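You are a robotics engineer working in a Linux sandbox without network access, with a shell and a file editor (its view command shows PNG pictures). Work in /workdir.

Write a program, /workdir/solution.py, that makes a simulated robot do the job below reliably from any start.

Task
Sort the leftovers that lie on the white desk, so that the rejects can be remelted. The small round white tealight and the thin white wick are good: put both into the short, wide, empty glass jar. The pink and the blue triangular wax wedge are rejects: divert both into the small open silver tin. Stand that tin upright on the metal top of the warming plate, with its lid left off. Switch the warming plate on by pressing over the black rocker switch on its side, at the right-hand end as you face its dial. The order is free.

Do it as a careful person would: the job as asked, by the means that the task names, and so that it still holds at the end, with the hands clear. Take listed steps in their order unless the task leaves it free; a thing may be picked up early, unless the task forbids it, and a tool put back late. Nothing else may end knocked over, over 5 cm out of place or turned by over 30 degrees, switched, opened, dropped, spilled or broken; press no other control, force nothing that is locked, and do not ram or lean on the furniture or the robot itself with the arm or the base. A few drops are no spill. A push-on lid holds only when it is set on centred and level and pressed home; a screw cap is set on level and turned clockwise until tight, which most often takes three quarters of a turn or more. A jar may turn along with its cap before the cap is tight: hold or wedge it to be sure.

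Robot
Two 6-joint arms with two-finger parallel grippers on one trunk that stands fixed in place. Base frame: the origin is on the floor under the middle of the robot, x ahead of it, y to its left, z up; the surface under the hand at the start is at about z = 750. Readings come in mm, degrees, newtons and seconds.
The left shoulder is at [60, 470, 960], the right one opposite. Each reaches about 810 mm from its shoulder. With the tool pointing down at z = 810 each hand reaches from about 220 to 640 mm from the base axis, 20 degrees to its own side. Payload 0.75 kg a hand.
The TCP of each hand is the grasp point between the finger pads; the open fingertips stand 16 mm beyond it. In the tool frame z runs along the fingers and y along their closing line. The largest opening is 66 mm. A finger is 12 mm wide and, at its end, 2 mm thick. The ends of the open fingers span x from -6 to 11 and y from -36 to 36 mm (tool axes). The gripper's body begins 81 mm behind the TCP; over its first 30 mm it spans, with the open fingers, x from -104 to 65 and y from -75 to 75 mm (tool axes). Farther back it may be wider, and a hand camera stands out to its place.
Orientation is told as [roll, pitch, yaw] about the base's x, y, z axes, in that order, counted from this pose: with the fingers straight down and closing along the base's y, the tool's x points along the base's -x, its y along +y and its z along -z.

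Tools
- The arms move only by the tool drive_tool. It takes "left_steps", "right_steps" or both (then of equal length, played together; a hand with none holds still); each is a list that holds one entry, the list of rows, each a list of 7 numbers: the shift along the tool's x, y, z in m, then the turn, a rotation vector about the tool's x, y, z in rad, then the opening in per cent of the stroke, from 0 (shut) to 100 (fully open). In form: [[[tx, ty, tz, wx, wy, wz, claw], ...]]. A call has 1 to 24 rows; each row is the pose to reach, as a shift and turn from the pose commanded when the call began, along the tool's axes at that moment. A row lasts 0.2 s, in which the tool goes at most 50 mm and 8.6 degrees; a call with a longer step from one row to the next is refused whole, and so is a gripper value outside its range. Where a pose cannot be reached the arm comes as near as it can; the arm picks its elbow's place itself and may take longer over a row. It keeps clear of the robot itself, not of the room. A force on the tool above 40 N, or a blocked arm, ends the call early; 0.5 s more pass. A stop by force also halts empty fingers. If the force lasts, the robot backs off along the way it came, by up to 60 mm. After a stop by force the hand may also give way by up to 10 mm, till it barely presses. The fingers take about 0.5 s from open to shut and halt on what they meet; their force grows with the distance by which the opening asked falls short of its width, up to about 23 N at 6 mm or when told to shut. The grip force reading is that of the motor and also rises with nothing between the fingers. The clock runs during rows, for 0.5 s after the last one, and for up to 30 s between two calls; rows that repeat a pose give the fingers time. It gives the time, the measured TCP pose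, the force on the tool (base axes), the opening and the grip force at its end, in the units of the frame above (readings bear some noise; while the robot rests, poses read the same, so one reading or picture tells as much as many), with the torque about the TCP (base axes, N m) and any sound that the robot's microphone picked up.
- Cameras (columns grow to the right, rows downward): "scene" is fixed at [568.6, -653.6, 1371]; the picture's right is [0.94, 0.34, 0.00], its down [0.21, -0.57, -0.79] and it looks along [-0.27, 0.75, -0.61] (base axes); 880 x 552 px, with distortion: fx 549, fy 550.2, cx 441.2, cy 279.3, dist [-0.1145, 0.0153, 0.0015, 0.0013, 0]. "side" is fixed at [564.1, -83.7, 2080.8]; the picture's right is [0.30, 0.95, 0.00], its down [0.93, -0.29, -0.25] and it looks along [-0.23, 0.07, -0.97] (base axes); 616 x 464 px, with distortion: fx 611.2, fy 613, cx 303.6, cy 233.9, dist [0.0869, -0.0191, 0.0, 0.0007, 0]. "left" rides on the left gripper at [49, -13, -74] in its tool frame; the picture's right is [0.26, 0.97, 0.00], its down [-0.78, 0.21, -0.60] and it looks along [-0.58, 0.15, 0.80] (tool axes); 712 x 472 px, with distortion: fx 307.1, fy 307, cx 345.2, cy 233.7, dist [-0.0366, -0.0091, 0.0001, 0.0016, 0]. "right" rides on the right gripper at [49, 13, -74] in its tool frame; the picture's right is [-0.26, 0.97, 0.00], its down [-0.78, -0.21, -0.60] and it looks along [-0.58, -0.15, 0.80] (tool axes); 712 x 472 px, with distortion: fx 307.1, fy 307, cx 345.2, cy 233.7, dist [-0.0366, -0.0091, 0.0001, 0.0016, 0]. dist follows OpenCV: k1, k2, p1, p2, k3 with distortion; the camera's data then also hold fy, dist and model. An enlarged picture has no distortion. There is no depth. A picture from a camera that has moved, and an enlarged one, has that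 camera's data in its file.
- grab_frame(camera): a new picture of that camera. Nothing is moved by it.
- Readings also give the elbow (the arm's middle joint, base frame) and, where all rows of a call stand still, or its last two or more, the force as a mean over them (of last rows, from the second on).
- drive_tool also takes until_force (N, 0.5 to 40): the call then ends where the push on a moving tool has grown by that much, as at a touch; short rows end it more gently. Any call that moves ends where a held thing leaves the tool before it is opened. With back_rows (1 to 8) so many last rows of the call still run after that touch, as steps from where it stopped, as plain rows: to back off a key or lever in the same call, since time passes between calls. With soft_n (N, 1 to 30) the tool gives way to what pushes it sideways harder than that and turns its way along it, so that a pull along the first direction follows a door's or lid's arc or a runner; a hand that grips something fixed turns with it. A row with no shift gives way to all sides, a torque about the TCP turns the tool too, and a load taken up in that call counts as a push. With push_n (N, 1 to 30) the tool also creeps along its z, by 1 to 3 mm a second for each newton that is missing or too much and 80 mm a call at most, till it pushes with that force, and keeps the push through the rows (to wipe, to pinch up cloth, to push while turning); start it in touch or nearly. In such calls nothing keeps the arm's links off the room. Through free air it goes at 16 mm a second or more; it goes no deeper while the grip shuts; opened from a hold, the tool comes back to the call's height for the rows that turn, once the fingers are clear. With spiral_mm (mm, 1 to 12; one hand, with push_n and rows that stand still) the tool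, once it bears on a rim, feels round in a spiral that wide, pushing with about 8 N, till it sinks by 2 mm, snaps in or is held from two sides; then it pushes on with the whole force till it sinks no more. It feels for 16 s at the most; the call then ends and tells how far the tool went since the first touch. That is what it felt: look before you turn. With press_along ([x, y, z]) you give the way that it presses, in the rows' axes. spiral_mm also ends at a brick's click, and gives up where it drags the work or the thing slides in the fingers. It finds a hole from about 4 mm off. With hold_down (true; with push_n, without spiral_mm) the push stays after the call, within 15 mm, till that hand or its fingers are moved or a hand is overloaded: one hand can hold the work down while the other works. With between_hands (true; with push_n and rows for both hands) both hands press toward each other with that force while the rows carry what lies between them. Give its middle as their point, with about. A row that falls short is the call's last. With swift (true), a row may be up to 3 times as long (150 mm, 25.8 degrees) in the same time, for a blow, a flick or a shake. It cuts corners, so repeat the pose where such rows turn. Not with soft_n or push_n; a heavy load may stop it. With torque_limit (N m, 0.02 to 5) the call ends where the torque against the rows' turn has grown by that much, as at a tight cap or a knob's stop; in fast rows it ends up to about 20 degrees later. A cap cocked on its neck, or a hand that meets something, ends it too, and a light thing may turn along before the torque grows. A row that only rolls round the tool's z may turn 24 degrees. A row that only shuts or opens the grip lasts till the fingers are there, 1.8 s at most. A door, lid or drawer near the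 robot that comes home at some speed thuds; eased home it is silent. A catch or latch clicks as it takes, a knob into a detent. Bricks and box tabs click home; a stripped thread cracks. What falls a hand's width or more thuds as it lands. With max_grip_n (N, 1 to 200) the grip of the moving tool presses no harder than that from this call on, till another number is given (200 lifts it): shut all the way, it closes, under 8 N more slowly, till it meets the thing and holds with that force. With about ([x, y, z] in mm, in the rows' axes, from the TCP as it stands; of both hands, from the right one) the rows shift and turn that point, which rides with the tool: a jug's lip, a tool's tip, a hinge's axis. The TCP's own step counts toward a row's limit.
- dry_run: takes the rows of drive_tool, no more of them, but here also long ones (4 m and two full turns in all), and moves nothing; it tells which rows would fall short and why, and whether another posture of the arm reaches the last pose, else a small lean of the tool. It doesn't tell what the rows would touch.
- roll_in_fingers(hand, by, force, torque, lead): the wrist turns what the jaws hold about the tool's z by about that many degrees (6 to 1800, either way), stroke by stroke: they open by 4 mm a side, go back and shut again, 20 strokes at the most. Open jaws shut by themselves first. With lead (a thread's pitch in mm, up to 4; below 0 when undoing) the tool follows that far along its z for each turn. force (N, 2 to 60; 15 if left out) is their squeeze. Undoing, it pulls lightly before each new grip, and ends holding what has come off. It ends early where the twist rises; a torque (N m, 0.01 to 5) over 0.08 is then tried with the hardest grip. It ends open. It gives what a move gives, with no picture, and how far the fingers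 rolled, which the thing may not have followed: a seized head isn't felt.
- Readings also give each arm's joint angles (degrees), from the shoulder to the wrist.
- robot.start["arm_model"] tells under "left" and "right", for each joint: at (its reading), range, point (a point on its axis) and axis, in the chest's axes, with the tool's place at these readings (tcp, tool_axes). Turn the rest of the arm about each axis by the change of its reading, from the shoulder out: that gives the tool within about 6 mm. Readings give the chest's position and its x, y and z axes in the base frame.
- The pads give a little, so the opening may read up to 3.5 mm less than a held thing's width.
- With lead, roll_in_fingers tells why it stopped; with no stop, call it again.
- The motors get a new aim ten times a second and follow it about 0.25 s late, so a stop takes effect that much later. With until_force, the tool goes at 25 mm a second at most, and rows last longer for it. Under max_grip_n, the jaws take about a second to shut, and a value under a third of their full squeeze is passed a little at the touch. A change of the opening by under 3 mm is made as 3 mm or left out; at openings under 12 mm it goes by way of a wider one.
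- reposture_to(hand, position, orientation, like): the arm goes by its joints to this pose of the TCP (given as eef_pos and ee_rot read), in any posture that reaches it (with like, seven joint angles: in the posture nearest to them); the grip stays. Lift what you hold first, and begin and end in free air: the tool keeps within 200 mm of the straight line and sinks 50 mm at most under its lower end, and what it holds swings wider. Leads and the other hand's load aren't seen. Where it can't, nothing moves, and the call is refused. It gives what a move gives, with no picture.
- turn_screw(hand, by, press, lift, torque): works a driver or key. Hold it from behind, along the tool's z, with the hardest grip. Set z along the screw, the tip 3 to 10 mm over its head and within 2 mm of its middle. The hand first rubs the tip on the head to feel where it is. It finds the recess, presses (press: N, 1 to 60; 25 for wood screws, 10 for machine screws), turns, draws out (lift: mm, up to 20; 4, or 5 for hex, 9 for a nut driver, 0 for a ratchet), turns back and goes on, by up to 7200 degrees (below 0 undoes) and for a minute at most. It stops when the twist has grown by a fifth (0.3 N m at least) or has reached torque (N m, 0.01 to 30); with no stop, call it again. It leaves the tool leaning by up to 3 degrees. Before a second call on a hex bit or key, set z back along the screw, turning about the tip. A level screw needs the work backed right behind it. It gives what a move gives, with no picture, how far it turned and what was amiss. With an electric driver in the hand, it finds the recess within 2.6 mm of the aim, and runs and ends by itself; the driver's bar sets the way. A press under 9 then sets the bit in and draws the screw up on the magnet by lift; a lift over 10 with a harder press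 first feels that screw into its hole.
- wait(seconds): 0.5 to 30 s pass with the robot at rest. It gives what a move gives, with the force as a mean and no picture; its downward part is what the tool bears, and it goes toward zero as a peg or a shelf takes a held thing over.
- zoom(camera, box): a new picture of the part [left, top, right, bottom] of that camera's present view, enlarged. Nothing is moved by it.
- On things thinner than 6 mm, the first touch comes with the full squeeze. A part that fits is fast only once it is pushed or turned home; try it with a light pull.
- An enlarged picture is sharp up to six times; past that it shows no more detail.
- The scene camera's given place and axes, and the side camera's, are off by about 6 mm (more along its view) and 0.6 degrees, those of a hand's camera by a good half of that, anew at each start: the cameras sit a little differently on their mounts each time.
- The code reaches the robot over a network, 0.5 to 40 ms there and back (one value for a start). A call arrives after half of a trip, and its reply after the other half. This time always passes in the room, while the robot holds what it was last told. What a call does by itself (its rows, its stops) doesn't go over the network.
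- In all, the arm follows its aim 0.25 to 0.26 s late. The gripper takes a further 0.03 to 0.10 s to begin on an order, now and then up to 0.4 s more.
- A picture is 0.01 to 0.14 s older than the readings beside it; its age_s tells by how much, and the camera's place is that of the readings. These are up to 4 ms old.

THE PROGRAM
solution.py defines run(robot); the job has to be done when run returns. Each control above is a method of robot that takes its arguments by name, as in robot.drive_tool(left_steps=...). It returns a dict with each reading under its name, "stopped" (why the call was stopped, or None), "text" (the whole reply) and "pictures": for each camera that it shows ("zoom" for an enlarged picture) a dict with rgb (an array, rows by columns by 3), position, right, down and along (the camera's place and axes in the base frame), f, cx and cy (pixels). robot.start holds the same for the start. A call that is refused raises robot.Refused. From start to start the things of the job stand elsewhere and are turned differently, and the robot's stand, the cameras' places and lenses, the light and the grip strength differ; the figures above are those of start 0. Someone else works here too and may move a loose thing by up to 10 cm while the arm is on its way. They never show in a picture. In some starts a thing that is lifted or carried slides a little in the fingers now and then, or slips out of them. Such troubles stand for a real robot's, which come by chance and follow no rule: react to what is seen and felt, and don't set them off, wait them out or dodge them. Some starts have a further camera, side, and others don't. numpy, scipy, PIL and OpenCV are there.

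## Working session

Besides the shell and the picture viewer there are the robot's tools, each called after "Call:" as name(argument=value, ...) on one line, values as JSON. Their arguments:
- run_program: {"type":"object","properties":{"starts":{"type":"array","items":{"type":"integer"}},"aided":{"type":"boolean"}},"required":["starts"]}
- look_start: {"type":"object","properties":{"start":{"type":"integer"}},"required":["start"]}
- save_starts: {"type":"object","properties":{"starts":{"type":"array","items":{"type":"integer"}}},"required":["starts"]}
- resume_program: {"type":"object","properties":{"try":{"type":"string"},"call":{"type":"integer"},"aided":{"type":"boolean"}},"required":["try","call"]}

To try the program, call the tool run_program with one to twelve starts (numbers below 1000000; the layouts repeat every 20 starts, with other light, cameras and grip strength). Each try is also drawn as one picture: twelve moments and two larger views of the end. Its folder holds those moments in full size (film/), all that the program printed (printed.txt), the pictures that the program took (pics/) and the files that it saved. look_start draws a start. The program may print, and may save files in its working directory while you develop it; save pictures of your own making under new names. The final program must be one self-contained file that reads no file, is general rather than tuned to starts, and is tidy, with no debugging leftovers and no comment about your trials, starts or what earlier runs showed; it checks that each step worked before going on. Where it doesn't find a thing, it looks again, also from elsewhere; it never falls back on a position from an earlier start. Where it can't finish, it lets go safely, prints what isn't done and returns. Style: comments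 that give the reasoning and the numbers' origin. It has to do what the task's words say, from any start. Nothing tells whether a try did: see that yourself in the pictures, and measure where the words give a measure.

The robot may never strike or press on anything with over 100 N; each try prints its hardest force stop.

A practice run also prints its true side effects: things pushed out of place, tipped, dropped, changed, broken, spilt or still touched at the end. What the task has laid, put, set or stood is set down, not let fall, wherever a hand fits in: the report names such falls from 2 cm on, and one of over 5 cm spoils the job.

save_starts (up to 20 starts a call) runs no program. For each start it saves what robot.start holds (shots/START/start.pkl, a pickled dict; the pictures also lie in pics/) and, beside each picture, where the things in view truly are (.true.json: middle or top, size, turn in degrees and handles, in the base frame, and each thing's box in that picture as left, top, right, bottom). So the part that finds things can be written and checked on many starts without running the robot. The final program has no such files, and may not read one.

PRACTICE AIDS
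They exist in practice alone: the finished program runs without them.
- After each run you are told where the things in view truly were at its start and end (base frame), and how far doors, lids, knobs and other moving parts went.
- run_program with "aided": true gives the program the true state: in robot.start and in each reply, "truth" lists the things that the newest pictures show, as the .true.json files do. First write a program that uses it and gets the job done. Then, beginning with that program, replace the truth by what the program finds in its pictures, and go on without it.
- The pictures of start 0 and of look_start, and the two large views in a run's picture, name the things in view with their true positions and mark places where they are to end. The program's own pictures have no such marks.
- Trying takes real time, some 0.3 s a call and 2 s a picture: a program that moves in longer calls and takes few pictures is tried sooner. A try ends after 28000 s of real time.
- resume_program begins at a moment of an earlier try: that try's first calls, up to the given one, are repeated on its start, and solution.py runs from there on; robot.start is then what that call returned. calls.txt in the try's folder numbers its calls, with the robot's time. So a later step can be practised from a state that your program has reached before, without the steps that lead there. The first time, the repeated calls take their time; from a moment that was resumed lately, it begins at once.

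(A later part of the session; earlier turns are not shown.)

View /tmp/a.png

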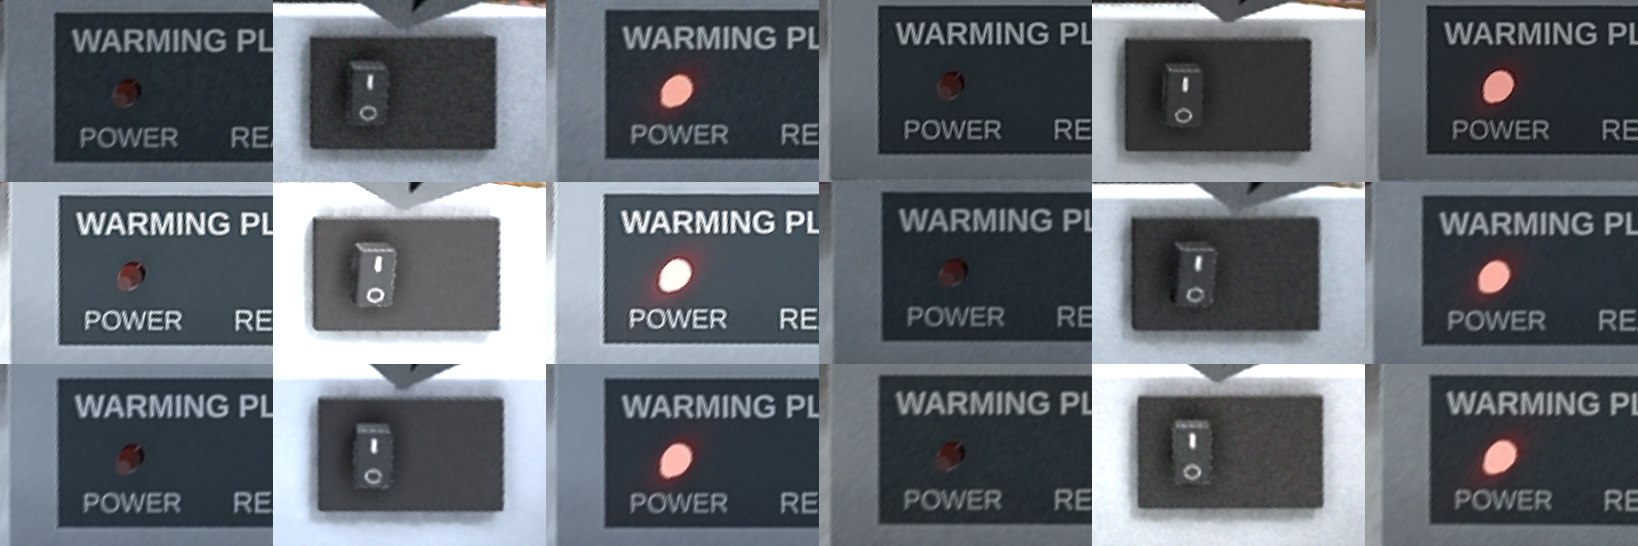

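```bash
cd /workdir && ls -la . src && cat build.py && cat src/a_geom.py src/c_view.py src/d_room.py
```

```text
.:
total 336
drwxr-xr-x  8 agent agent  4096 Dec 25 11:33 .
drwxr-xr-x 22 root  root   4096 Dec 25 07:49 ..
drwxr-xr-x  2 agent agent  4096 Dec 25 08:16 __pycache__
-rw-r--r--  1 agent agent   393 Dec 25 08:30 build.py
-rw-r--r--  1 agent agent  2930 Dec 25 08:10 cal1.py
-rw-r--r--  1 agent agent  2210 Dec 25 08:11 cal2.py
-rw-r--r--  1 agent agent   612 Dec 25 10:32 calls.py
-rw-r--r--  1 agent agent   945 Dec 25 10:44 data.py
-rw-r--r--  1 agent agent  1979 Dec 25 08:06 dev.py
-rw-r--r--  1 agent agent  1243 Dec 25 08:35 e_cal.py
-rw-r--r--  1 agent agent  1213 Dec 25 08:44 e_common.py
-rw-r--r--  1 agent agent   835 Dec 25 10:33 e_dry.py
-rw-r--r--  1 agent agent  3203 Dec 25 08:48 e_p1.py
-rw-r--r--  1 agent agent  2342 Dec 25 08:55 e_p2.py
-rw-r--r--  1 agent agent  3511 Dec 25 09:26 e_p3.py
-rw-r--r--  1 agent agent   711 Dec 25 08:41 e_set.py
-rw-r--r--  1 agent agent  4449 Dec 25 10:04 e_truth.py
-rw-r--r--  1 agent agent  2011 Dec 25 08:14 fing.py
-rw-r--r--  1 agent agent  1649 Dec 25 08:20 fr1.py
-rw-r--r--  1 agent agent  3439 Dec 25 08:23 geo.py
-rw-r--r--  1 agent agent  1465 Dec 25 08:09 grid0.py
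-rw-r--r--  1 agent agent  1916 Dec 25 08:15 kin.py
-rw-r--r--  1 agent agent  1086 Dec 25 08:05 kin0.py
-rw-r--r--  1 agent agent 73081 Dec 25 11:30 lib.py
-rw-r--r--  1 agent agent   893 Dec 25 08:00 mont.py
drwxr-xr-x  2 agent agent  4096 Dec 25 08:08 pics
-rw-r--r--  1 agent agent  2224 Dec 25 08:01 pnp0.py
drwxr-xr-x 28 agent agent  4096 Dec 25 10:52 runs
drwxr-xr-x 22 agent agent  4096 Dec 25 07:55 shots
-rw-r--r--  1 agent agent 77532 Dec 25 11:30 solution.py
drwxr-xr-x  2 agent agent  4096 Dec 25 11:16 src
drwxr-xr-x  3 agent agent  4096 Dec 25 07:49 start0
-rw-r--r--  1 agent agent   738 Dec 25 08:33 t_cal0.py
-rw-r--r--  1 agent agent  1591 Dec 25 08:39 t_cal1.py
-rw-r--r--  1 agent agent   559 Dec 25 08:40 t_cal2.py
-rw-r--r--  1 agent agent   736 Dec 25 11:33 t_lamp.py
-rw-r--r--  1 agent agent   220 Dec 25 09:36 t_ov.py
-rw-r--r--  1 agent agent  1031 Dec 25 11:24 t_p.py
-rw-r--r--  1 agent agent  1648 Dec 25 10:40 t_plan.py
-rw-r--r--  1 agent agent   335 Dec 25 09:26 t_press.py
-rw-r--r--  1 agent agent   252 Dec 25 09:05 t_prof.py
-rw-r--r--  1 agent agent  1875 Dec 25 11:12 t_ring.py
-rw-r--r--  1 agent agent   932 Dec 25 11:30 t_spot.py
-rw-r--r--  1 agent agent  1076 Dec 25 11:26 t_surv.py
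-rw-r--r--  1 agent agent   775 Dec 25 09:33 t_sw.py
-rw-r--r--  1 agent agent  2310 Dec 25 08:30 t_tip.py
-rw-r--r--  1 agent agent   769 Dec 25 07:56 tab.py

src:
total 96
drwxr-xr-x 2 agent agent  4096 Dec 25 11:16 .
drwxr-xr-x 8 agent agent  4096 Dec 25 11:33 ..
-rw-r--r-- 1 agent agent  5593 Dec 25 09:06 a_geom.py
-rw-r--r-- 1 agent agent  4317 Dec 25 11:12 c_view.py
-rw-r--r-- 1 agent agent  3862 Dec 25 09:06 d_room.py
-rw-r--r-- 1 agent agent 12772 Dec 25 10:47 e_arm.py
-rw-r--r-- 1 agent agent 11856 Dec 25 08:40 f_calib.py
-rw-r--r-- 1 agent agent 10838 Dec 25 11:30 g_find.py
-rw-r--r-- 1 agent agent  8838 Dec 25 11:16 h_plan.py
-rw-r--r-- 1 agent agent 15005 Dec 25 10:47 i_job.py
import sys,glob
# build.py [exp.py] : joins the parts into lib.py; with an experiment file also writes solution.py
parts=sorted(glob.glob('/workdir/src/*.py'))
text=''.join(open(p).read() for p in parts)
open('/workdir/lib.py','w').write(text)
if len(sys.argv)>1:
    extra='' if sys.argv[1]=='final' else '\n\n'+open(sys.argv[1]).read()
    open('/workdir/solution.py','w').write(text+extra)
"""Sort the candle leftovers, stand the tin on the warming plate and switch the plate on.

Lengths are in mm and angles in degrees, in the robot's base frame unless said otherwise.
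"""
import functools
import itertools
from typing import NamedTuple

import cv2
import numpy as np
from scipy import ndimage, optimize, spatial
from scipy.spatial.transform import Rotation

UP = np.array([0.0, 0.0, 1.0])
DESK = 750.0


class Failed(Exception):
    """A step did not work; the text says what was seen or felt."""


# ------------------------------------------------------------------------------------------
# Poses and the arm's kinematics
# ------------------------------------------------------------------------------------------

def rot_x(angle):
    c, s = np.cos(np.radians(angle)), np.sin(np.radians(angle))
    return np.array([[1, 0, 0], [0, c, -s], [0, s, c]])


def rot_y(angle):
    c, s = np.cos(np.radians(angle)), np.sin(np.radians(angle))
    return np.array([[c, 0, s], [0, 1, 0], [-s, 0, c]])


def rot_z(angle):
    c, s = np.cos(np.radians(angle)), np.sin(np.radians(angle))
    return np.array([[c, -s, 0], [s, c, 0], [0, 0, 1]])


def from_rotvec(vector):
    return cv2.Rodrigues(np.radians(np.asarray(vector, float)))[0]


def to_rotvec(matrix):
    return np.degrees(Rotation.from_matrix(matrix).as_rotvec())


def heading(angle):
    return rot_z(angle)[:, 0]


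def bearing(vector):
    return np.degrees(np.arctan2(vector[1], vector[0]))


def unit(vector):
    return vector / np.linalg.norm(vector, axis=-1, keepdims=True)


def at_height(xy, z):
    xy = np.asarray(xy, float)[..., :2]
    return np.concatenate([xy, np.full(xy.shape[:-1] + (1,), float(z))], axis=-1)


def apart(a, b):
    """The distance between two places as seen from above."""
    return float(np.hypot(a[0] - b[0], a[1] - b[1]))


class Pose(NamedTuple):
    """A frame: its origin and its axes as columns."""
    p: np.ndarray
    R: np.ndarray

    def place(self, points):
        return np.asarray(points, float) @ self.R.T + self.p

    def local(self, points):
        return (np.asarray(points, float) - self.p) @ self.R

    def then(self, inner):
        return Pose(self.place(inner.p), self.R @ inner.R)

    def inverse(self):
        return Pose(-self.p @ self.R, self.R.T)

    def moved(self, shift):
        return Pose(self.p + shift, self.R)

    def nudged(self, six):
        """This frame shifted by six[:3] and turned by six[3:], both in its own axes."""
        return Pose(self.place(six[:3]), self.R @ from_rotvec(six[3:]))


ORIGIN = Pose(np.zeros(3), np.eye(3))
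TOOL_DOWN = np.diag([-1.0, 1.0, -1.0])      # the tool's axes at roll = pitch = yaw = 0


class Chain:
    """One arm's six joints. The lengths are those between the axes in the robot's arm_model."""
    UPPER, FORE, HAND, BEND = 305.85, 300.0, 199.75, 11.23
    # Narrower than the joints' ranges: near full stretch friction alone reads as almost the
    # 40 N that stops a call, and near a straight wrist the two roll joints swing wildly.
    LOW = np.array([-150, -95, 38, -120, 14, -168])
    HIGH = np.array([150, 66, 160, 120, 121, 168])

    def __init__(self, side):
        self.sign = 1 if side == "right" else -1
        self.shoulder = np.array([60.0, -470.0 * self.sign, 959.9])

    def links(self, q):
        swing = rot_z(self.sign * q[0])
        elbow = self.shoulder + swing @ rot_y(q[1] + self.BEND)[:, 2] * self.UPPER
        fore = swing @ rot_y(q[1] + q[2] - 90)
        wrist = elbow + fore[:, 0] * self.FORE
        rolled = fore @ rot_x(self.sign * q[3])
        axes = rolled @ rot_y(q[4]) @ rot_x(self.sign * q[5]) @ rot_y(90)
        return elbow, wrist, rolled, Pose(wrist + axes[:, 2] * self.HAND, axes)

    def pose(self, q):
        return self.links(q)[3]

    def joints(self, pose):
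        """The elbow-up angles for a tool pose, or None where the arm is too short."""
        wrist = pose.p - pose.R[:, 2] * self.HAND - self.shoulder
        cosine = (wrist @ wrist - self.UPPER ** 2 - self.FORE ** 2) / (2 * self.UPPER * self.FORE)
        if abs(cosine) > 1:
            return None
        fold = np.arccos(cosine)
        lean = (np.arctan2(np.hypot(*wrist[:2]), wrist[2])
                - np.arctan2(self.FORE * np.sin(fold), self.UPPER + self.FORE * cosine))
        swing, lift, bend = bearing(wrist), np.degrees(lean) - self.BEND, np.degrees(fold) + self.BEND
        m = (rot_z(swing) @ rot_y(lift + bend - 90)).T @ pose.R @ rot_y(-90)
        return np.array([self.sign * swing, lift, bend,
                         self.sign * np.degrees(np.arctan2(m[1, 0], -m[2, 0])),
                         np.degrees(np.arccos(np.clip(m[0, 0], -1, 1))),
                         self.sign * np.degrees(np.arctan2(m[0, 1], m[0, 2]))])

    def weight_torques(self, q):
        """N m that the links' weight (0.8, 0.75 and 0.85 kg) puts on each joint."""
        elbow, wrist, rolled, tool = self.links(q)
        side = rot_z(self.sign * q[0])[:, 1]
        axes = [UP, side, side, self.sign * rolled[:, 0], rolled[:, 1], tool.R[:, 2]]
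        pivots = [self.shoulder, self.shoulder, elbow, wrist, wrist, wrist]
        masses = [(0.3 * self.shoulder + 0.7 * elbow, 0.8, 2), ((elbow + wrist) / 2, 0.75, 3),
                  (tool.p - 120 * tool.R[:, 2], 0.85, 6)]
        torques = np.zeros(6)
        for (centre, kg, carried_by), j in itertools.product(masses, range(6)):
            if j < carried_by:
                x, y = (centre - pivots[j])[:2] / 1000
                torques[j] += 9.81 * kg * (axes[j][1] * x - axes[j][0] * y)
        return torques


# ------------------------------------------------------------------------------------------
# Pictures
# ------------------------------------------------------------------------------------------

def given_pose(picture):
    """A camera's frame (right, down, along) as its picture tells it."""
    axes = np.column_stack([picture["right"], picture["down"], picture["along"]])
    return Pose(np.array(picture["position"], float), Rotation.from_matrix(axes).as_matrix())


def sample(image, uv):
    """An image's values at fractional pixel places; uv has any shape that ends in 2."""
    return ndimage.map_coordinates(image, [uv[..., 1], uv[..., 0]], order=1, mode="nearest")


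class Sheet(NamedTuple):
    """A picture redrawn as if seen from straight above: rows run along x, columns along y."""
    rgb: np.ndarray
    seen: np.ndarray
    corner: np.ndarray
    step: float

    def xy(self, rows_and_columns):
        return self.corner + self.step * np.asarray(rows_and_columns, float)


class View:
    """A picture with its lens, the camera's pose and the pixels that show the room."""

    def __init__(self, picture, pose):
        self.rgb = np.asarray(picture["rgb"], np.float32)
        self.grey = self.rgb.mean(axis=2)
        self.focal = np.array([picture["f"], picture.get("fy") or picture["f"]], float)
        self.centre = np.array([picture["cx"], picture["cy"]], float)
        self.dist = np.array(picture.get("dist", np.zeros(5)), float)
        self.pose = pose
        self.free = np.pad(np.ones_like(self.grey[2:-2, 2:-2], np.uint8), 2)

    def project(self, points, pose=None):
        local = (pose or self.pose).local(points)
        # Points behind or far beside the camera are held where the lens model still rises.
        flat = np.clip(local[..., :2] / np.maximum(local[..., 2:], 1.0), -1.45, 1.45)
        x, y = flat[..., 0], flat[..., 1]
        k1, k2, p1, p2, k3 = self.dist
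        r2 = x * x + y * y
        gain = 1 + r2 * (k1 + r2 * (k2 + r2 * k3))
        bent = np.stack([x * gain + 2 * p1 * x * y + p2 * (r2 + 2 * x * x),
                         y * gain + 2 * p2 * x * y + p1 * (r2 + 2 * y * y)], axis=-1)
        return bent * self.focal + self.centre

    def hide(self, points, margin=0):
        """Mark what a convex body with these corners covers."""
        hull = cv2.convexHull(np.rint(self.project(points)).astype(np.int32))
        cv2.fillConvexPoly(self.free, hull, 0)
        if margin:
            cv2.polylines(self.free, [hull], True, 0, 2 * int(margin) + 1)

    def pixel_size(self, point):
        """The mm that one pixel covers at this point, square to the line of sight."""
        offset = self.pose.local(point)
        return float(max(offset[2], 1.0) / self.focal[0])

    def sheet(self, low, high, z, step):
        """The level plane at z between two corners, at step mm to the pixel."""
        low = np.asarray(low, float)[:2]
        size = np.ceil((np.asarray(high)[:2] - low) / step).astype(int)
        # Every fourth pixel is projected, with a border, and those between are interpolated.
        knots = 4 * np.moveaxis(np.indices(size // 4 + 3), 0, -1) - 2.5
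        uv = self.project(at_height(low + step * knots, z)).astype(np.float32)
        uv = cv2.resize(uv, None, fx=4, fy=4)[4:4 + size[0], 4:4 + size[1]]
        shrink = step / self.pixel_size(at_height(low + step * size / 2, z))
        source = cv2.GaussianBlur(self.rgb, (0, 0), 0.4 * min(shrink, 4)) if shrink > 1.3 else self.rgb
        rgb = cv2.remap(source, uv, None, cv2.INTER_LINEAR, borderMode=cv2.BORDER_REPLICATE)
        return Sheet(rgb, cv2.remap(self.free, uv, None, cv2.INTER_NEAREST) > 0, low, step)


def peaks(score, spacing, least):
    """Rows and columns of a map's local maxima above least, best first, to a part of a pixel."""
    top = (score == ndimage.maximum_filter(score, int(spacing) | 1)) & (score > least)
    top[[0, -1]] = top[:, [0, -1]] = False
    r, c = np.nonzero(top)
    order = np.argsort(-score[r, c])
    r, c = r[order], c[order]

    def vertex(before, after):
        return 0.5 * (after - before) / np.maximum(2 * score[r, c] - before - after, 1e-9)

    return np.column_stack([r + vertex(score[r - 1, c], score[r + 1, c]),
                            c + vertex(score[r, c - 1], score[r, c + 1])]), score[r, c]


# ------------------------------------------------------------------------------------------
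# The shapes of the gripper and of what it must keep clear of
# ------------------------------------------------------------------------------------------

STROKE = 66.0
TIP = np.array([3.6, 0.0, 16.3])    # midway between the fingertips' ends, in the tool frame


def finger_section(up, opening, side):
    """A finger's four corners, up mm above its end: near and far from the camera, outer first.

    The fingers are wedges. The slopes are those of their outline in the hand cameras.
    """
    near, far = 8.5 + 0.22 * up, -1.2 - 0.34 * up
    outer, inner = opening / 2 + 2.6 + 0.39 * min(up, 62), opening / 2 + 0.09 * up
    return np.array([[x, side * y, TIP[2] - up] for y in (outer, inner) for x in (near, far)])


def block(*spans):
    """Points on the faces of a box, about 20 mm apart."""
    ticks = [np.linspace(a, b, 2 + int((b - a) / 20)) for a, b in spans]
    points = np.array(list(itertools.product(*ticks)))
    return points[np.any((points == points.min(axis=0)) | (points == points.max(axis=0)), axis=1)]


# The rail, the camera, the bracket opposite the camera and the wrist.
HAND_BODY = np.vstack([block((-45, 30), (-75, 75), (-110, -81)), block((28, 68), (-36, 36), (-95, -60)),
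                       block((-128, -65), (-28, 28), (-135, -92)), block((-45, 45), (-45, 45), (-240, -110))])


@functools.lru_cache(maxsize=64)
def gripper_points(opening):
    sections = [finger_section(up, opening, side) for up in range(0, 97, 6) for side in (-1, 1)]
    outer_middles = [section[:2].mean(axis=0) for section in sections]
    return np.vstack(sections + outer_middles + [HAND_BODY])


class Slab(NamedTuple):
    """An upright box: a span along each level axis of a frame, and its top."""
    frame: Pose
    along: tuple
    across: tuple
    top: float

    def beside(self, points):
        x, y, _ = self.frame.local(points).T
        x, y = np.maximum(self.along[0] - x, x - self.along[1]), np.maximum(self.across[0] - y, y - self.across[1])
        return np.hypot(np.maximum(x, 0), np.maximum(y, 0)) + np.minimum(np.maximum(x, y), 0)


class Drum(NamedTuple):
    """An upright cylinder."""
    centre: np.ndarray
    radius: float
    top: float

    def beside(self, points):
        return np.hypot(points[..., 0] - self.centre[0], points[..., 1] - self.centre[1]) - self.radius


def clearance(points, solids, enough=20.0):
    """The least distance from the points to the solids, up to enough; below zero inside one."""
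    points, least = points.reshape(-1, 3), enough
    middle = points.mean(axis=0)
    extent = np.abs(points[:, :2] - middle[:2]).max() * 1.42
    for solid in solids:
        low = points[points[:, 2] < solid.top + least] if solid.beside(middle) < extent + least else []
        if len(low):
            beside, above = solid.beside(low), low[:, 2] - solid.top
            gap = np.hypot(np.maximum(beside, 0), np.maximum(above, 0)) + np.minimum(np.maximum(beside, above), 0)
            least = min(least, float(gap.min()))
    return least


# The plank that carries both arms juts out over the desk's near edge.
PLANK = Slab(ORIGIN, (-200, 178), (-700, 700), 834.0)

# The warming plate in its own frame: the origin is the middle of its metal top, x runs to the
# switch's end and y away from the dial.
PLATE_TOP = 862.0
HOLES = np.array([[(i - 5.5) * 12.09, (j - 2) * 12.2, 0] for i in range(12) for j in range(5)])


def plate_solids(plate):
    """Its housing, top and dial, the heat gun beside it, and the carton and stock behind it."""
    return [Slab(plate, (-140, 158), (-81, 81), 843.0), Slab(plate, (-100, 100), (-52, 52), PLATE_TOP),
            Slab(plate, (0, 45), (-98, -80), 815.0), Slab(plate, (-430, -160), (-70, 70), 812.0),
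            Slab(plate, (-400, 400), (135, 600), 985.0)]
```

```bash
cd /workdir && cat src/e_arm.py src/f_calib.py
```

```text
# ------------------------------------------------------------------------------------------
# One arm: true poses in, rows out
# ------------------------------------------------------------------------------------------

class Stopped(Failed):
    """The robot ended a move early."""


class Arm:
    """Moves one arm by true tool poses.

    Three things lie between a command and the true pose. Each joint sags under the links'
    weight and sticks by a fixed angle short of its aim; both show in the readings and are
    added to the command beforehand. Each reading is also off by an angle that only a camera
    can tell; calibrate() finds those.
    """
    SAG = np.array([0, 0.17, 0.09, 1.0, 0.7, 0])             # degrees for each N m
    STICK = np.array([0.18, 1.05, 0.48, 0.16, 0.22, 0.22])   # degrees
    SPREAD = np.array([1.2, 0.5, 0.5, 3, 3, 3, 0.8, 0.8, 0.8, 0.4, 0.4, 0.4, 0.5, 0.5, 0.5])

    def __init__(self, robot, side):
        self.robot, self.side, self.chain = robot, side, Chain(side)
        self.errors = np.zeros(15)      # joint offsets, the tool's nudge, the shoulder's shift
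        self.way = np.zeros(6)          # the way that each joint last moved
        self.claw = STROKE
        self.load = np.zeros((0, 3))    # points of what is held, in the tool frame
        self.guard = 8.0                # commands lie up to this far from the readings
        self.heard = ""
        self.take(robot.start)
        self.command, self.unsure = self.told, True     # the commanded pose; whether it is a guess
        self.mount = self.told.inverse().then(given_pose(robot.start["pictures"][side]))

    def take(self, reply):
        angles = Rotation.from_euler("xyz", reply[self.side + "_ee_rot"], degrees=True)
        self.told = Pose(np.array(reply[self.side + "_eef_pos"], float), angles.as_matrix() @ TOOL_DOWN)
        # The pose is told more finely than the joint angles, so these are taken from it.
        coarse, fine = np.delete(reply[self.side + "_joint angles"], 2), self.chain.joints(self.told)
        self.q = fine if fine is not None and np.abs(fine - coarse).max() < 1 else coarse
        self.opening = float(reply[self.side + "_opening"])
        self.force = np.array(reply[self.side + "_contact_force"], float)
        self.heard += str(reply.get("text", ""))

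    def pose_at(self, q, errors=None):
        errors = self.errors if errors is None else errors
        return self.chain.pose(q + errors[:6]).nudged(errors[6:12]).moved(errors[12:])

    def camera_at(self, q, errors):
        return self.pose_at(q, errors).then(self.mount)

    def solve(self, pose):
        """The readings at which the tool truly has this pose, or None if the arm is too short."""
        nudge = ORIGIN.nudged(self.errors[6:12])
        q = self.chain.joints(pose.moved(-self.errors[12:]).then(nudge.inverse()))
        return None if q is None else q - self.errors[:6]

    def joints_for(self, pose, slack=0.0):
        """The same, but None also for a pose that strains a joint or is too near the plank."""
        q = self.solve(pose)
        if q is None or np.any((q < Chain.LOW - slack) | (q > Chain.HIGH + slack)):
            return None
        # The robot guards its plank as if the fingers were fully open, and goes by the command.
        near = pose.p[0] < 330 and pose.p[2] < 950
        if near and clearance(self.chain.pose(q).place(gripper_points(STROKE)), [PLANK]) < self.guard - slack / 2:
            return None
        return q

    @property
    def pose(self):
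        return self.pose_at(self.q)

    def points(self, opening=None):
        return np.vstack([gripper_points(self.opening if opening is None else opening), self.load])

    def aim(self, q):
        """The command that leaves the joints at q when they arrive by self.way."""
        return self.chain.pose(q - self.SAG * self.chain.weight_torques(q) + self.STICK * self.way)

    def find_command(self):
        """Rows count from the commanded pose. At the start and after a stop that is unknown,
        and a reposture to the place where the tool already is makes it known."""
        self.way = np.zeros(6)
        pose = self.aim(self.q)
        angles = Rotation.from_matrix(pose.R @ TOOL_DOWN).as_euler("xyz", degrees=True)
        like = np.insert(self.q, 2, 0.0)
        self.take(self.robot.reposture_to(hand=self.side, position=pose.p.tolist(),
                                          orientation=angles.tolist(), like=like.tolist()))
        self.command, self.unsure = pose, False

    def drive(self, poses, **options):
        """Send commanded poses, cut into rows and calls of the lengths that drive_tool takes."""
        steps = []
        for pose in poses:
            last = steps[-1] if steps else self.command
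            shift, turn = pose.p - last.p, to_rotvec(last.R.T @ pose.R)
            count = int(max(np.linalg.norm(shift) / 48, np.linalg.norm(turn) / 8.3)) + 1
            steps += [Pose(last.p + shift * k / count, last.R @ from_rotvec(turn * k / count))
                      for k in range(1, count + 1)]
        for first in range(0, len(steps), 24):
            part, back = steps[first:first + 24], self.command.inverse()
            rows = [[*(step.p / 1000).tolist(), *np.radians(to_rotvec(step.R)).tolist(),
                     float(100 * self.claw / STROKE)] for step in map(back.then, part)]
            reply = self.robot.drive_tool(**{self.side + "_steps": [rows]}, **options)
            self.take(reply)
            self.command = part[-1]
            short = "out of reach" in reply["text"]
            if reply["stopped"] or short:
                # The robot now holds about the pose that it reads; travel() makes that exact.
                self.command, self.way, self.unsure = self.told, np.zeros(6), True
                self.guard += 3 * ("body" in reply["text"])
                raise Stopped(f"the {self.side} arm stopped: {reply['stopped'] or 'out of reach'}")

    def follow(self, path, onward=False, **options):
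        """Go through these joint readings, one to a row; onward, the way the joints last went."""
        poses, play = [], self.q.copy()
        for q in path:
            # A joint counts as turning back once it is asked back by more than its noise.
            moving = (np.abs(q - play) > 0.04) & (not onward)
            self.way = np.where(moving, np.sign(q - play), self.way)
            play = np.where(moving, q, play)
            poses.append(self.aim(q))
        self.drive(poses, **options)

    def line(self, start, goal, step, slack=6.0):
        """Joint readings along a straight line, step mm to a row, or None if out of reach.

        The tool turns as it would if the joints went straight from end to end, which never
        leads the wrist through the end of its range.
        """
        first, last = self.solve(start), self.joints_for(goal, slack)
        if first is None or last is None:
            return None
        count = int(max(np.linalg.norm(goal.p - start.p) / step, np.abs(last - first).max() / 6.5)) + 1
        keep = np.linalg.norm(to_rotvec(start.R.T @ goal.R)) < 20 and abs(last[5] - first[5]) < 90
        path = []
        for share in np.arange(1, count + 1) / count:
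            axes = (start.R @ from_rotvec(share * to_rotvec(start.R.T @ goal.R)) if keep
                    else self.pose_at(first + share * (last - first)).R)
            path.append(self.joints_for(Pose(start.p + share * (goal.p - start.p), axes), slack + 6))
        return None if any(q is None for q in path) else path

    def slide(self, goal, step=12.0, within=None, **options):
        """Go straight to a pose; with within, correct until the readings are that near (mm)."""
        path = self.line(self.pose, goal, step)
        if path is None:
            raise Failed(f"the {self.side} arm cannot reach {goal.p.round()}")
        self.follow(path + path[-1:], **options)
        if within:
            self.settle(goal, within)

    def settle(self, goal, within):
        """Correct the tool's place with the three big joints; the wrist's only jump about."""
        asked = self.chain.joints(self.command)
        for _ in range(4):
            miss = goal.p - self.pose.p
            if np.linalg.norm(miss) < within:
                return
            effect = np.column_stack([self.pose_at(self.q + turn).p - self.pose.p for turn in np.eye(6)[:3]])
            short = np.append(np.linalg.solve(effect, miss), np.zeros(3))
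            moving = np.abs(short) > 0.07
            way = np.where(moving, np.sign(short), self.way)
            asked = asked + 0.9 * short * moving + self.STICK * (way - self.way)
            self.way = way
            self.drive([self.chain.pose(asked)] * 2)

    def route(self, goal, solids, step, start=None):
        """Up, across and down to a pose, no higher than it takes to clear the solids."""
        start, points = start or self.pose, self.points()
        ends = min(clearance(end.place(points), solids) for end in (start, goal))
        low = min(start.p[2], goal.p[2])
        for height in low + np.array([0, 15, 30, 45, 60, 80, 100, 125, 150, 180, 220, 260]):
            stops = [start] + [end.moved(UP * max(0, height - end.p[2])) for end in (start, goal)] + [goal]
            legs = [self.line(a, b, step) for a, b in zip(stops, stops[1:])
                    if a is stops[1] or np.linalg.norm(a.p - b.p) > 1]
            if any(leg is None for leg in legs):
                continue
            across = legs[int(height - start.p[2] > 1)]
            swept = np.array([self.pose_at(q).place(points) for q in across])
            # The jar may have been moved unseen, so all but the shortest ways pass above its rim.
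            floor = DESK if np.linalg.norm(swept - swept[0], axis=2).max() < 30 else DESK + 82
            if min(clearance(swept, solids), swept[..., 2].min() - floor) >= min(18.0, max(ends - 1, 8.0)):
                return [q for leg in legs for q in leg]
        return None

    def travel(self, goal, solids, step=30.0, within=None):
        if self.unsure:
            self.find_command()
        path = self.route(goal, solids, step)
        if path is None:
            # From one stretched pose to another the way leads back in, over the arm's own side.
            via = self.rest_pose(reach=380, swing=25)
            legs = self.route(via, solids, step), self.route(goal, solids, step, via)
            if None in legs:
                raise Failed(f"no clear way for the {self.side} arm to {goal.p.round()}")
            path = legs[0] + legs[1]
        self.follow(path + path[-1:])
        if within:
            self.settle(goal, within)

    def rest_pose(self, reach=270.0, swing=0.0):
        """High in front of its own shoulder, where the hand is out of everybody's way."""
        angle = self.chain.sign * swing
        return Pose(at_height(self.chain.shoulder + reach * heading(angle), 1030), rot_z(angle) @ TOOL_DOWN)

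    def grip(self, opening, **options):
        self.claw = float(np.clip(opening, 0, STROKE))
        self.drive([self.command] * 3, **options)

    def ease(self):
        """Stop pressing: aim at the pose that the tool has."""
        self.way = np.zeros(6)
        self.drive([self.aim(self.q)])

    def feel(self):
        self.take(self.robot.wait(seconds=0.5))

    def look(self, points=None, margin=1.25):
        """A picture from the hand's camera, enlarged round the points if some are given."""
        view = take_view(self.robot, self.side, self.pose.then(self.mount), points, margin)
        for side, (low, high) in itertools.product((-1, 1), ((0, 30), (30, 62))):
            corners = [finger_section(up, self.opening, side) for up in (low, high)]
            view.hide(self.pose.place(np.vstack(corners)), view.focal[0] / 55)
        if len(self.load):
            view.hide(self.pose.place(self.load), view.focal[0] / 30)
        return view


def take_view(robot, camera, pose, points=None, margin=1.25):
    """A new picture of a camera whose true pose is known, enlarged round the points if given."""
    if points is not None:
        whole = View(robot.start["pictures"][camera], pose)
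        size = np.array(whole.grey.shape[::-1], float)
        uv = whole.project(points).reshape(-1, 2)
        # Past six times an enlargement shows no more.
        box = size * np.clip((np.ptp(uv, axis=0) * margin / size).max(), 1 / 6, 1)
        corner = np.clip((uv.min(axis=0) + uv.max(axis=0) - box) / 2, 0, size - box)
        if box[0] < 0.8 * size[0]:
            reply = robot.zoom(camera=camera, box=[int(v) for v in (*corner, *(corner + box))])
            return View(reply["pictures"]["zoom"], pose)
    return View(robot.grab_frame(camera=camera)["pictures"][camera], pose)


# ------------------------------------------------------------------------------------------
# Calibration: each hand camera by the fingertips, everything else by the plate's holes
# ------------------------------------------------------------------------------------------

def edge_steps(grey, uv, normals, reach):
    """How far along each normal the picture brightens most steeply, and by how much in all."""
    ticks = np.arange(-reach, reach + 0.1, 0.25)
    profile = sample(grey, uv[:, None] + ticks[:, None] * normals[:, None])
    slope = ndimage.gaussian_filter1d(profile, 3, axis=1, order=1)
    weight = (slope - 0.5 * slope.max(axis=1, keepdims=True)).clip(0)
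    return weight @ ticks / (weight.sum(axis=1) + 1e-9), profile[:, -1] - profile[:, 0]


def fit_mount(picture, mount, opening):
    """Move a hand camera in the tool frame till the dark fingertips are where it sees them.

    Returns the camera's frame and the share of the outline that agrees with it.
    """
    points, tangents = [], []
    for side in (-1, 1):
        end, above = finger_section(0, opening, side), finger_section(24, opening, side)
        for a, b, count in ((end[0], above[0], 10), (end[3], end[2], 5), (above[3], end[3], 10)):
            points.append(np.linspace(a, b, count + 2)[1:-1])
            tangents.append(np.tile(side * unit(b - a), (count, 1)))
    points, tangents, view = np.vstack(points), np.vstack(tangents), View(picture, mount)
    outward = unit(view.project(points + tangents) - view.project(points))[:, ::-1] * [1, -1]
    shifts = np.array(list(itertools.product(np.arange(-14, 14.1, 1.0), repeat=3)))
    uv, tone = view.project(points - shifts[:, None]), np.sqrt(cv2.GaussianBlur(view.grey, (0, 0), 1.2))
    contrast = (sample(tone, uv + 2.5 * outward) - sample(tone, uv - 2.5 * outward)).mean(axis=1)

    def camera(x):
        return Pose(x[:3], rot_z(x[3])).then(mount)

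    x = np.append(shifts[np.argmax(contrast)], 0.0)
    for _ in range(3):
        uv = view.project(points, camera(x))
        offset, rise = edge_steps(view.grey, uv, outward, 4)
        edge = uv + offset[:, None] * outward

        def misses(x):
            across = ((view.project(points, camera(x)) - edge) * outward).sum(axis=1)
            return np.append(across * (rise > 25), x / [8, 8, 8, 2])

        fit = optimize.least_squares(misses, x, loss="soft_l1", f_scale=0.5)
        x = fit.x
    return camera(x), float(np.mean((np.abs(fit.fun[:-4]) < 1) & (rise > 25)))


def find_holes(view, low, high):
    """The 12 by 5 holes in the plate's top, sought between two corners.

    Returns those seen, in the plate's frame, and their pixels; or None.
    """
    sheet = view.sheet(low, high, PLATE_TOP, 0.5)
    grey = sheet.rgb.mean(axis=2)
    ground = cv2.medianBlur(grey.astype(np.uint8), 13).astype(np.float32)
    dark = cv2.GaussianBlur((ground - grey) / (ground + 20), (0, 0), 1.8)
    spots, depth = peaks(dark * (sheet.seen & (ground > 70)), 13, 0.035)
    xy = sheet.xy(spots)
    if len(xy) < 45:
        return None
    tree = spatial.cKDTree(xy)
    cells = np.array(list(itertools.product(range(-12, 13), repeat=2)))
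    tried = np.zeros(len(xy), bool)
    for seed in range(len(xy)):
        # A hole inside the grid has two opposite pairs of neighbours, square to each other.
        gaps, near = tree.query(xy[seed], 5)
        arms = xy[near[1:]] - xy[seed]
        arms = arms[np.argsort(np.arctan2(arms[:, 1], arms[:, 0]))]
        if (tried[seed] or gaps[1] < 8.5 or gaps[4] > 15.5
                or np.abs(arms[:2] + arms[2:]).max() > 2 or abs(unit(arms[0]) @ unit(arms[1])) > 0.35):
            continue
        guess, span = xy[seed] + cells @ (arms[:2] - arms[2:]) / 2, np.abs(cells).max(axis=1)
        for ring in (1, 2, 3, 5, 8, 12, 12):
            gaps, near = tree.query(guess)
            hit = (gaps < 1.6) & (span <= ring) & (depth[near] > 0.3 * depth[seed])
            warp = cv2.findHomography(np.float32(cells[hit]), np.float32(xy[near[hit]]))[0] \
                if hit.sum() >= 8 else None
            if warp is None:
                break
            guess = cv2.perspectiveTransform(np.float32([cells]), warp)[0]
        else:
            tried[near[hit]] = True
            found = number_holes(hit.reshape(25, 25), xy[near].reshape(25, 25, 2))
            if found:
                return found[0], view.project(at_height(found[1], PLATE_TOP))
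    return None


def number_holes(hit, xy):
    """Match the hit cells of a lattice to HOLES, if exactly one place of the grid fits them."""
    for hit, xy in ((hit, xy), (hit.T, xy.swapaxes(0, 1))):
        counts = np.lib.stride_tricks.sliding_window_view(hit, (12, 5)).sum(axis=(2, 3))
        second, best = np.sort(counts, axis=None)[-2:]
        if best >= 42 and best - second >= 2:
            i, j = np.unravel_index(counts.argmax(), counts.shape)
            hit, xy = hit[i:i + 12, j:j + 5], xy[i:i + 12, j:j + 5]
            basis = np.linalg.lstsq(np.c_[HOLES[hit.ravel(), :2], np.ones(best)], xy[hit], rcond=None)[0]
            # The dial faces the robot, so the plate's y points away from it and its x to the right.
            signs = [1 if basis[0, 1] < 0 else -1, 1 if basis[1, 0] > 0 else -1, 1]
            return HOLES[hit.ravel()] * signs, xy[hit]
    return None


def plate_frame(x):
    return Pose(at_height(x[:2], PLATE_TOP), rot_z(x[2]))


def sight_plate(view, low, high):
    """The plate's frame in the camera's, from its holes; None if they are not seen."""
    found = find_holes(view, low, high)
    if found is None:
        return None
    holes, uv = found
    frame = plate_frame([*(low + high)[:2] / 2, -90])
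    for loss in ("linear", "soft_l1"):
        fit = optimize.least_squares(lambda x: (view.project(frame.nudged(x).place(holes)) - uv).ravel(),
                                     np.zeros(6), loss=loss, f_scale=0.3)
        frame = frame.nudged(fit.x)
    # A tilt beyond all that the readings may be off by means that the holes were mismatched.
    sound = np.median(np.abs(fit.fun)) < 0.6 and frame.R[2, 2] > np.cos(np.radians(14))
    return view.pose.inverse().then(frame) if sound else None


def adjust(sightings, plate):
    """Fit the plate's place and the errors of the arms and fixed cameras to sightings of the plate.

    A sighting is (arm or fixed camera, joint readings, the plate's frame in the camera's).
    """
    owners = list(dict.fromkeys(owner for owner, *_ in sightings))
    spread = np.concatenate([[60, 60, 20]] + [owner.SPREAD for owner in owners])
    cuts = np.cumsum([3] + [len(owner.SPREAD) for owner in owners])[:-1]
    guess = np.array([*plate.p[:2], bearing(plate.R[:, 0])])

    def misses(x):
        place, *errors = np.split(x * spread, cuts)
        frame, out = plate_frame(guess + place), [x]
        for owner, q, seen in sightings:
            expected = owner.camera_at(q, errors[owners.index(owner)]).inverse().then(frame)
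            # The readings' rounding and the holes' blur leave this much at 300 mm.
            noise = np.array([0.2, 0.2, 0.25, 0.04, 0.04, 0.04]) * max(1.0, np.linalg.norm(seen.p) / 300)
            out.append(np.append(seen.p - expected.p, to_rotvec(seen.R @ expected.R.T)) / noise)
        return np.concatenate(out)

    start = optimize.least_squares(misses, np.zeros(len(spread)), max_nfev=8).x
    fit = optimize.least_squares(misses, start, loss="soft_l1", f_scale=2.0, max_nfev=8)
    place, *errors = np.split(fit.x * spread, cuts)
    for owner, own in zip(owners, errors):
        owner.errors = own
    return plate_frame(guess + place)


class FixedCamera:
    SPREAD = np.array([5, 5, 8, 0.5, 0.5, 0.5])     # the errors to expect, in the camera's frame
    q = None

    def __init__(self, robot, name):
        self.robot, self.name, self.errors = robot, name, np.zeros(6)
        self.told = given_pose(robot.start["pictures"][name])

    def camera_at(self, q, errors):
        return self.told.nudged(errors)

    def look(self, points=None, margin=1.25):
        return take_view(self.robot, self.name, self.told.nudged(self.errors), points, margin)


def vantage(arm, target, swing, reach, height, spin, slant):
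    """A tool pose that shows the target slant degrees off the tool's axis, toward the fingertips.

    The wrist is at this reach and height, swung by so much from the target toward the arm's own side.
    """
    wrist = at_height(arm.chain.shoulder, height)
    wrist += reach * heading(bearing(target - wrist) - arm.chain.sign * swing)
    axes = rot_z(bearing(target - wrist) + arm.chain.sign * spin) @ TOOL_DOWN
    sight = unit(np.array([-46.0, -arm.mount.p[1], 46 / np.tan(np.radians(slant))]))
    for _ in range(5):
        camera = wrist + axes @ (arm.mount.p + [0, 0, Chain.HAND])
        axes = from_rotvec(np.degrees(np.cross(axes @ sight, unit(target - camera)))) @ axes
    return Pose(wrist + axes[:, 2] * Chain.HAND, axes)


# Postures that differ in every joint, so that each joint's offset shows by itself.
VANTAGES = [(0, 420, 1220, 0, 14), (-14, 500, 1160, 45, 14), (0, 500, 1150, -10, 42), (22, 520, 1130, -45, 14),
            (25, 340, 1200, 20, 14), (5, 330, 1130, -25, 35), (10, 460, 1200, 0, 14), (-8, 420, 1230, -30, 14)]


def calibrate(robot, arms, cameras):
    """Find the warming plate and, by its holes, the errors of the arms and the cameras."""
    plate = locate_plate(arms, cameras)
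    sightings = []

    def sight(owner):
        # Until an arm is calibrated its camera may be 8 degrees off, 70 mm at this distance.
        known = any(earlier is owner for earlier, *_ in sightings)
        reach = np.array([100, 130, 0]) if not known else np.array([60, 100, 0])
        view = owner.look(at_height(plate.p + reach * [[1, 1, 0], [1, -1, 0], [-1, 1, 0], [-1, -1, 0]], PLATE_TOP), 1)
        seen = sight_plate(view, plate.p - [130, 160, 0], plate.p + [130, 160, 0])
        if seen:
            sightings.append((owner, owner.q, seen))
        return view if seen else None

    for arm in arms:
        arm.travel(arm.rest_pose(), [PLANK])
    for camera in cameras:
        sight(camera)
    for arm in arms:
        count, mounted = 0, 0.0
        for place in VANTAGES:
            pose = vantage(arm, plate.p, *place)
            if count == 5 or arm.joints_for(pose) is None:
                continue
            arm.travel(pose, [PLANK] + plate_solids(plate), 40)
            if sight(arm):
                count += 1
                if count == 1:
                    plate = adjust(sightings, plate)
        if count < 3:
            raise Failed(f"the {arm.side} hand's camera saw the plate's holes only {count} times")
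        arm.travel(arm.rest_pose(), [PLANK] + plate_solids(plate), 40)
    return adjust(sightings, plate), sightings


def locate_plate(arms, cameras):
    """The plate's frame, roughly: from the fixed cameras, else from the hands, else from nearer."""
    low, high = np.array([340, -300]), np.array([760, 450])
    tiles = [np.array([[x + a, y + b, PLATE_TOP] for a in (-150, 150) for b in (-150, 150)])
             for x in (540,) for y in (160, 0, 320, -160)]

    def views():
        for owner in cameras + arms:
            yield owner.look()
        for camera, tile in itertools.product(cameras, tiles):
            yield camera.look(tile, 1)
        for arm, tile in itertools.product(arms, tiles):
            pose = vantage(arm, tile.mean(axis=0), *VANTAGES[0])
            if arm.joints_for(pose) is not None:
                arm.travel(pose, [PLANK])
                yield arm.look(tile, 1)
                arm.travel(arm.rest_pose(), [PLANK])

    for view in views():
        seen = sight_plate(view, low, high)
        if seen:
            frame = view.pose.then(seen)
            return plate_frame([*frame.p[:2], bearing(frame.R[:, 0])])
    raise Failed("the warming plate was not found")
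```

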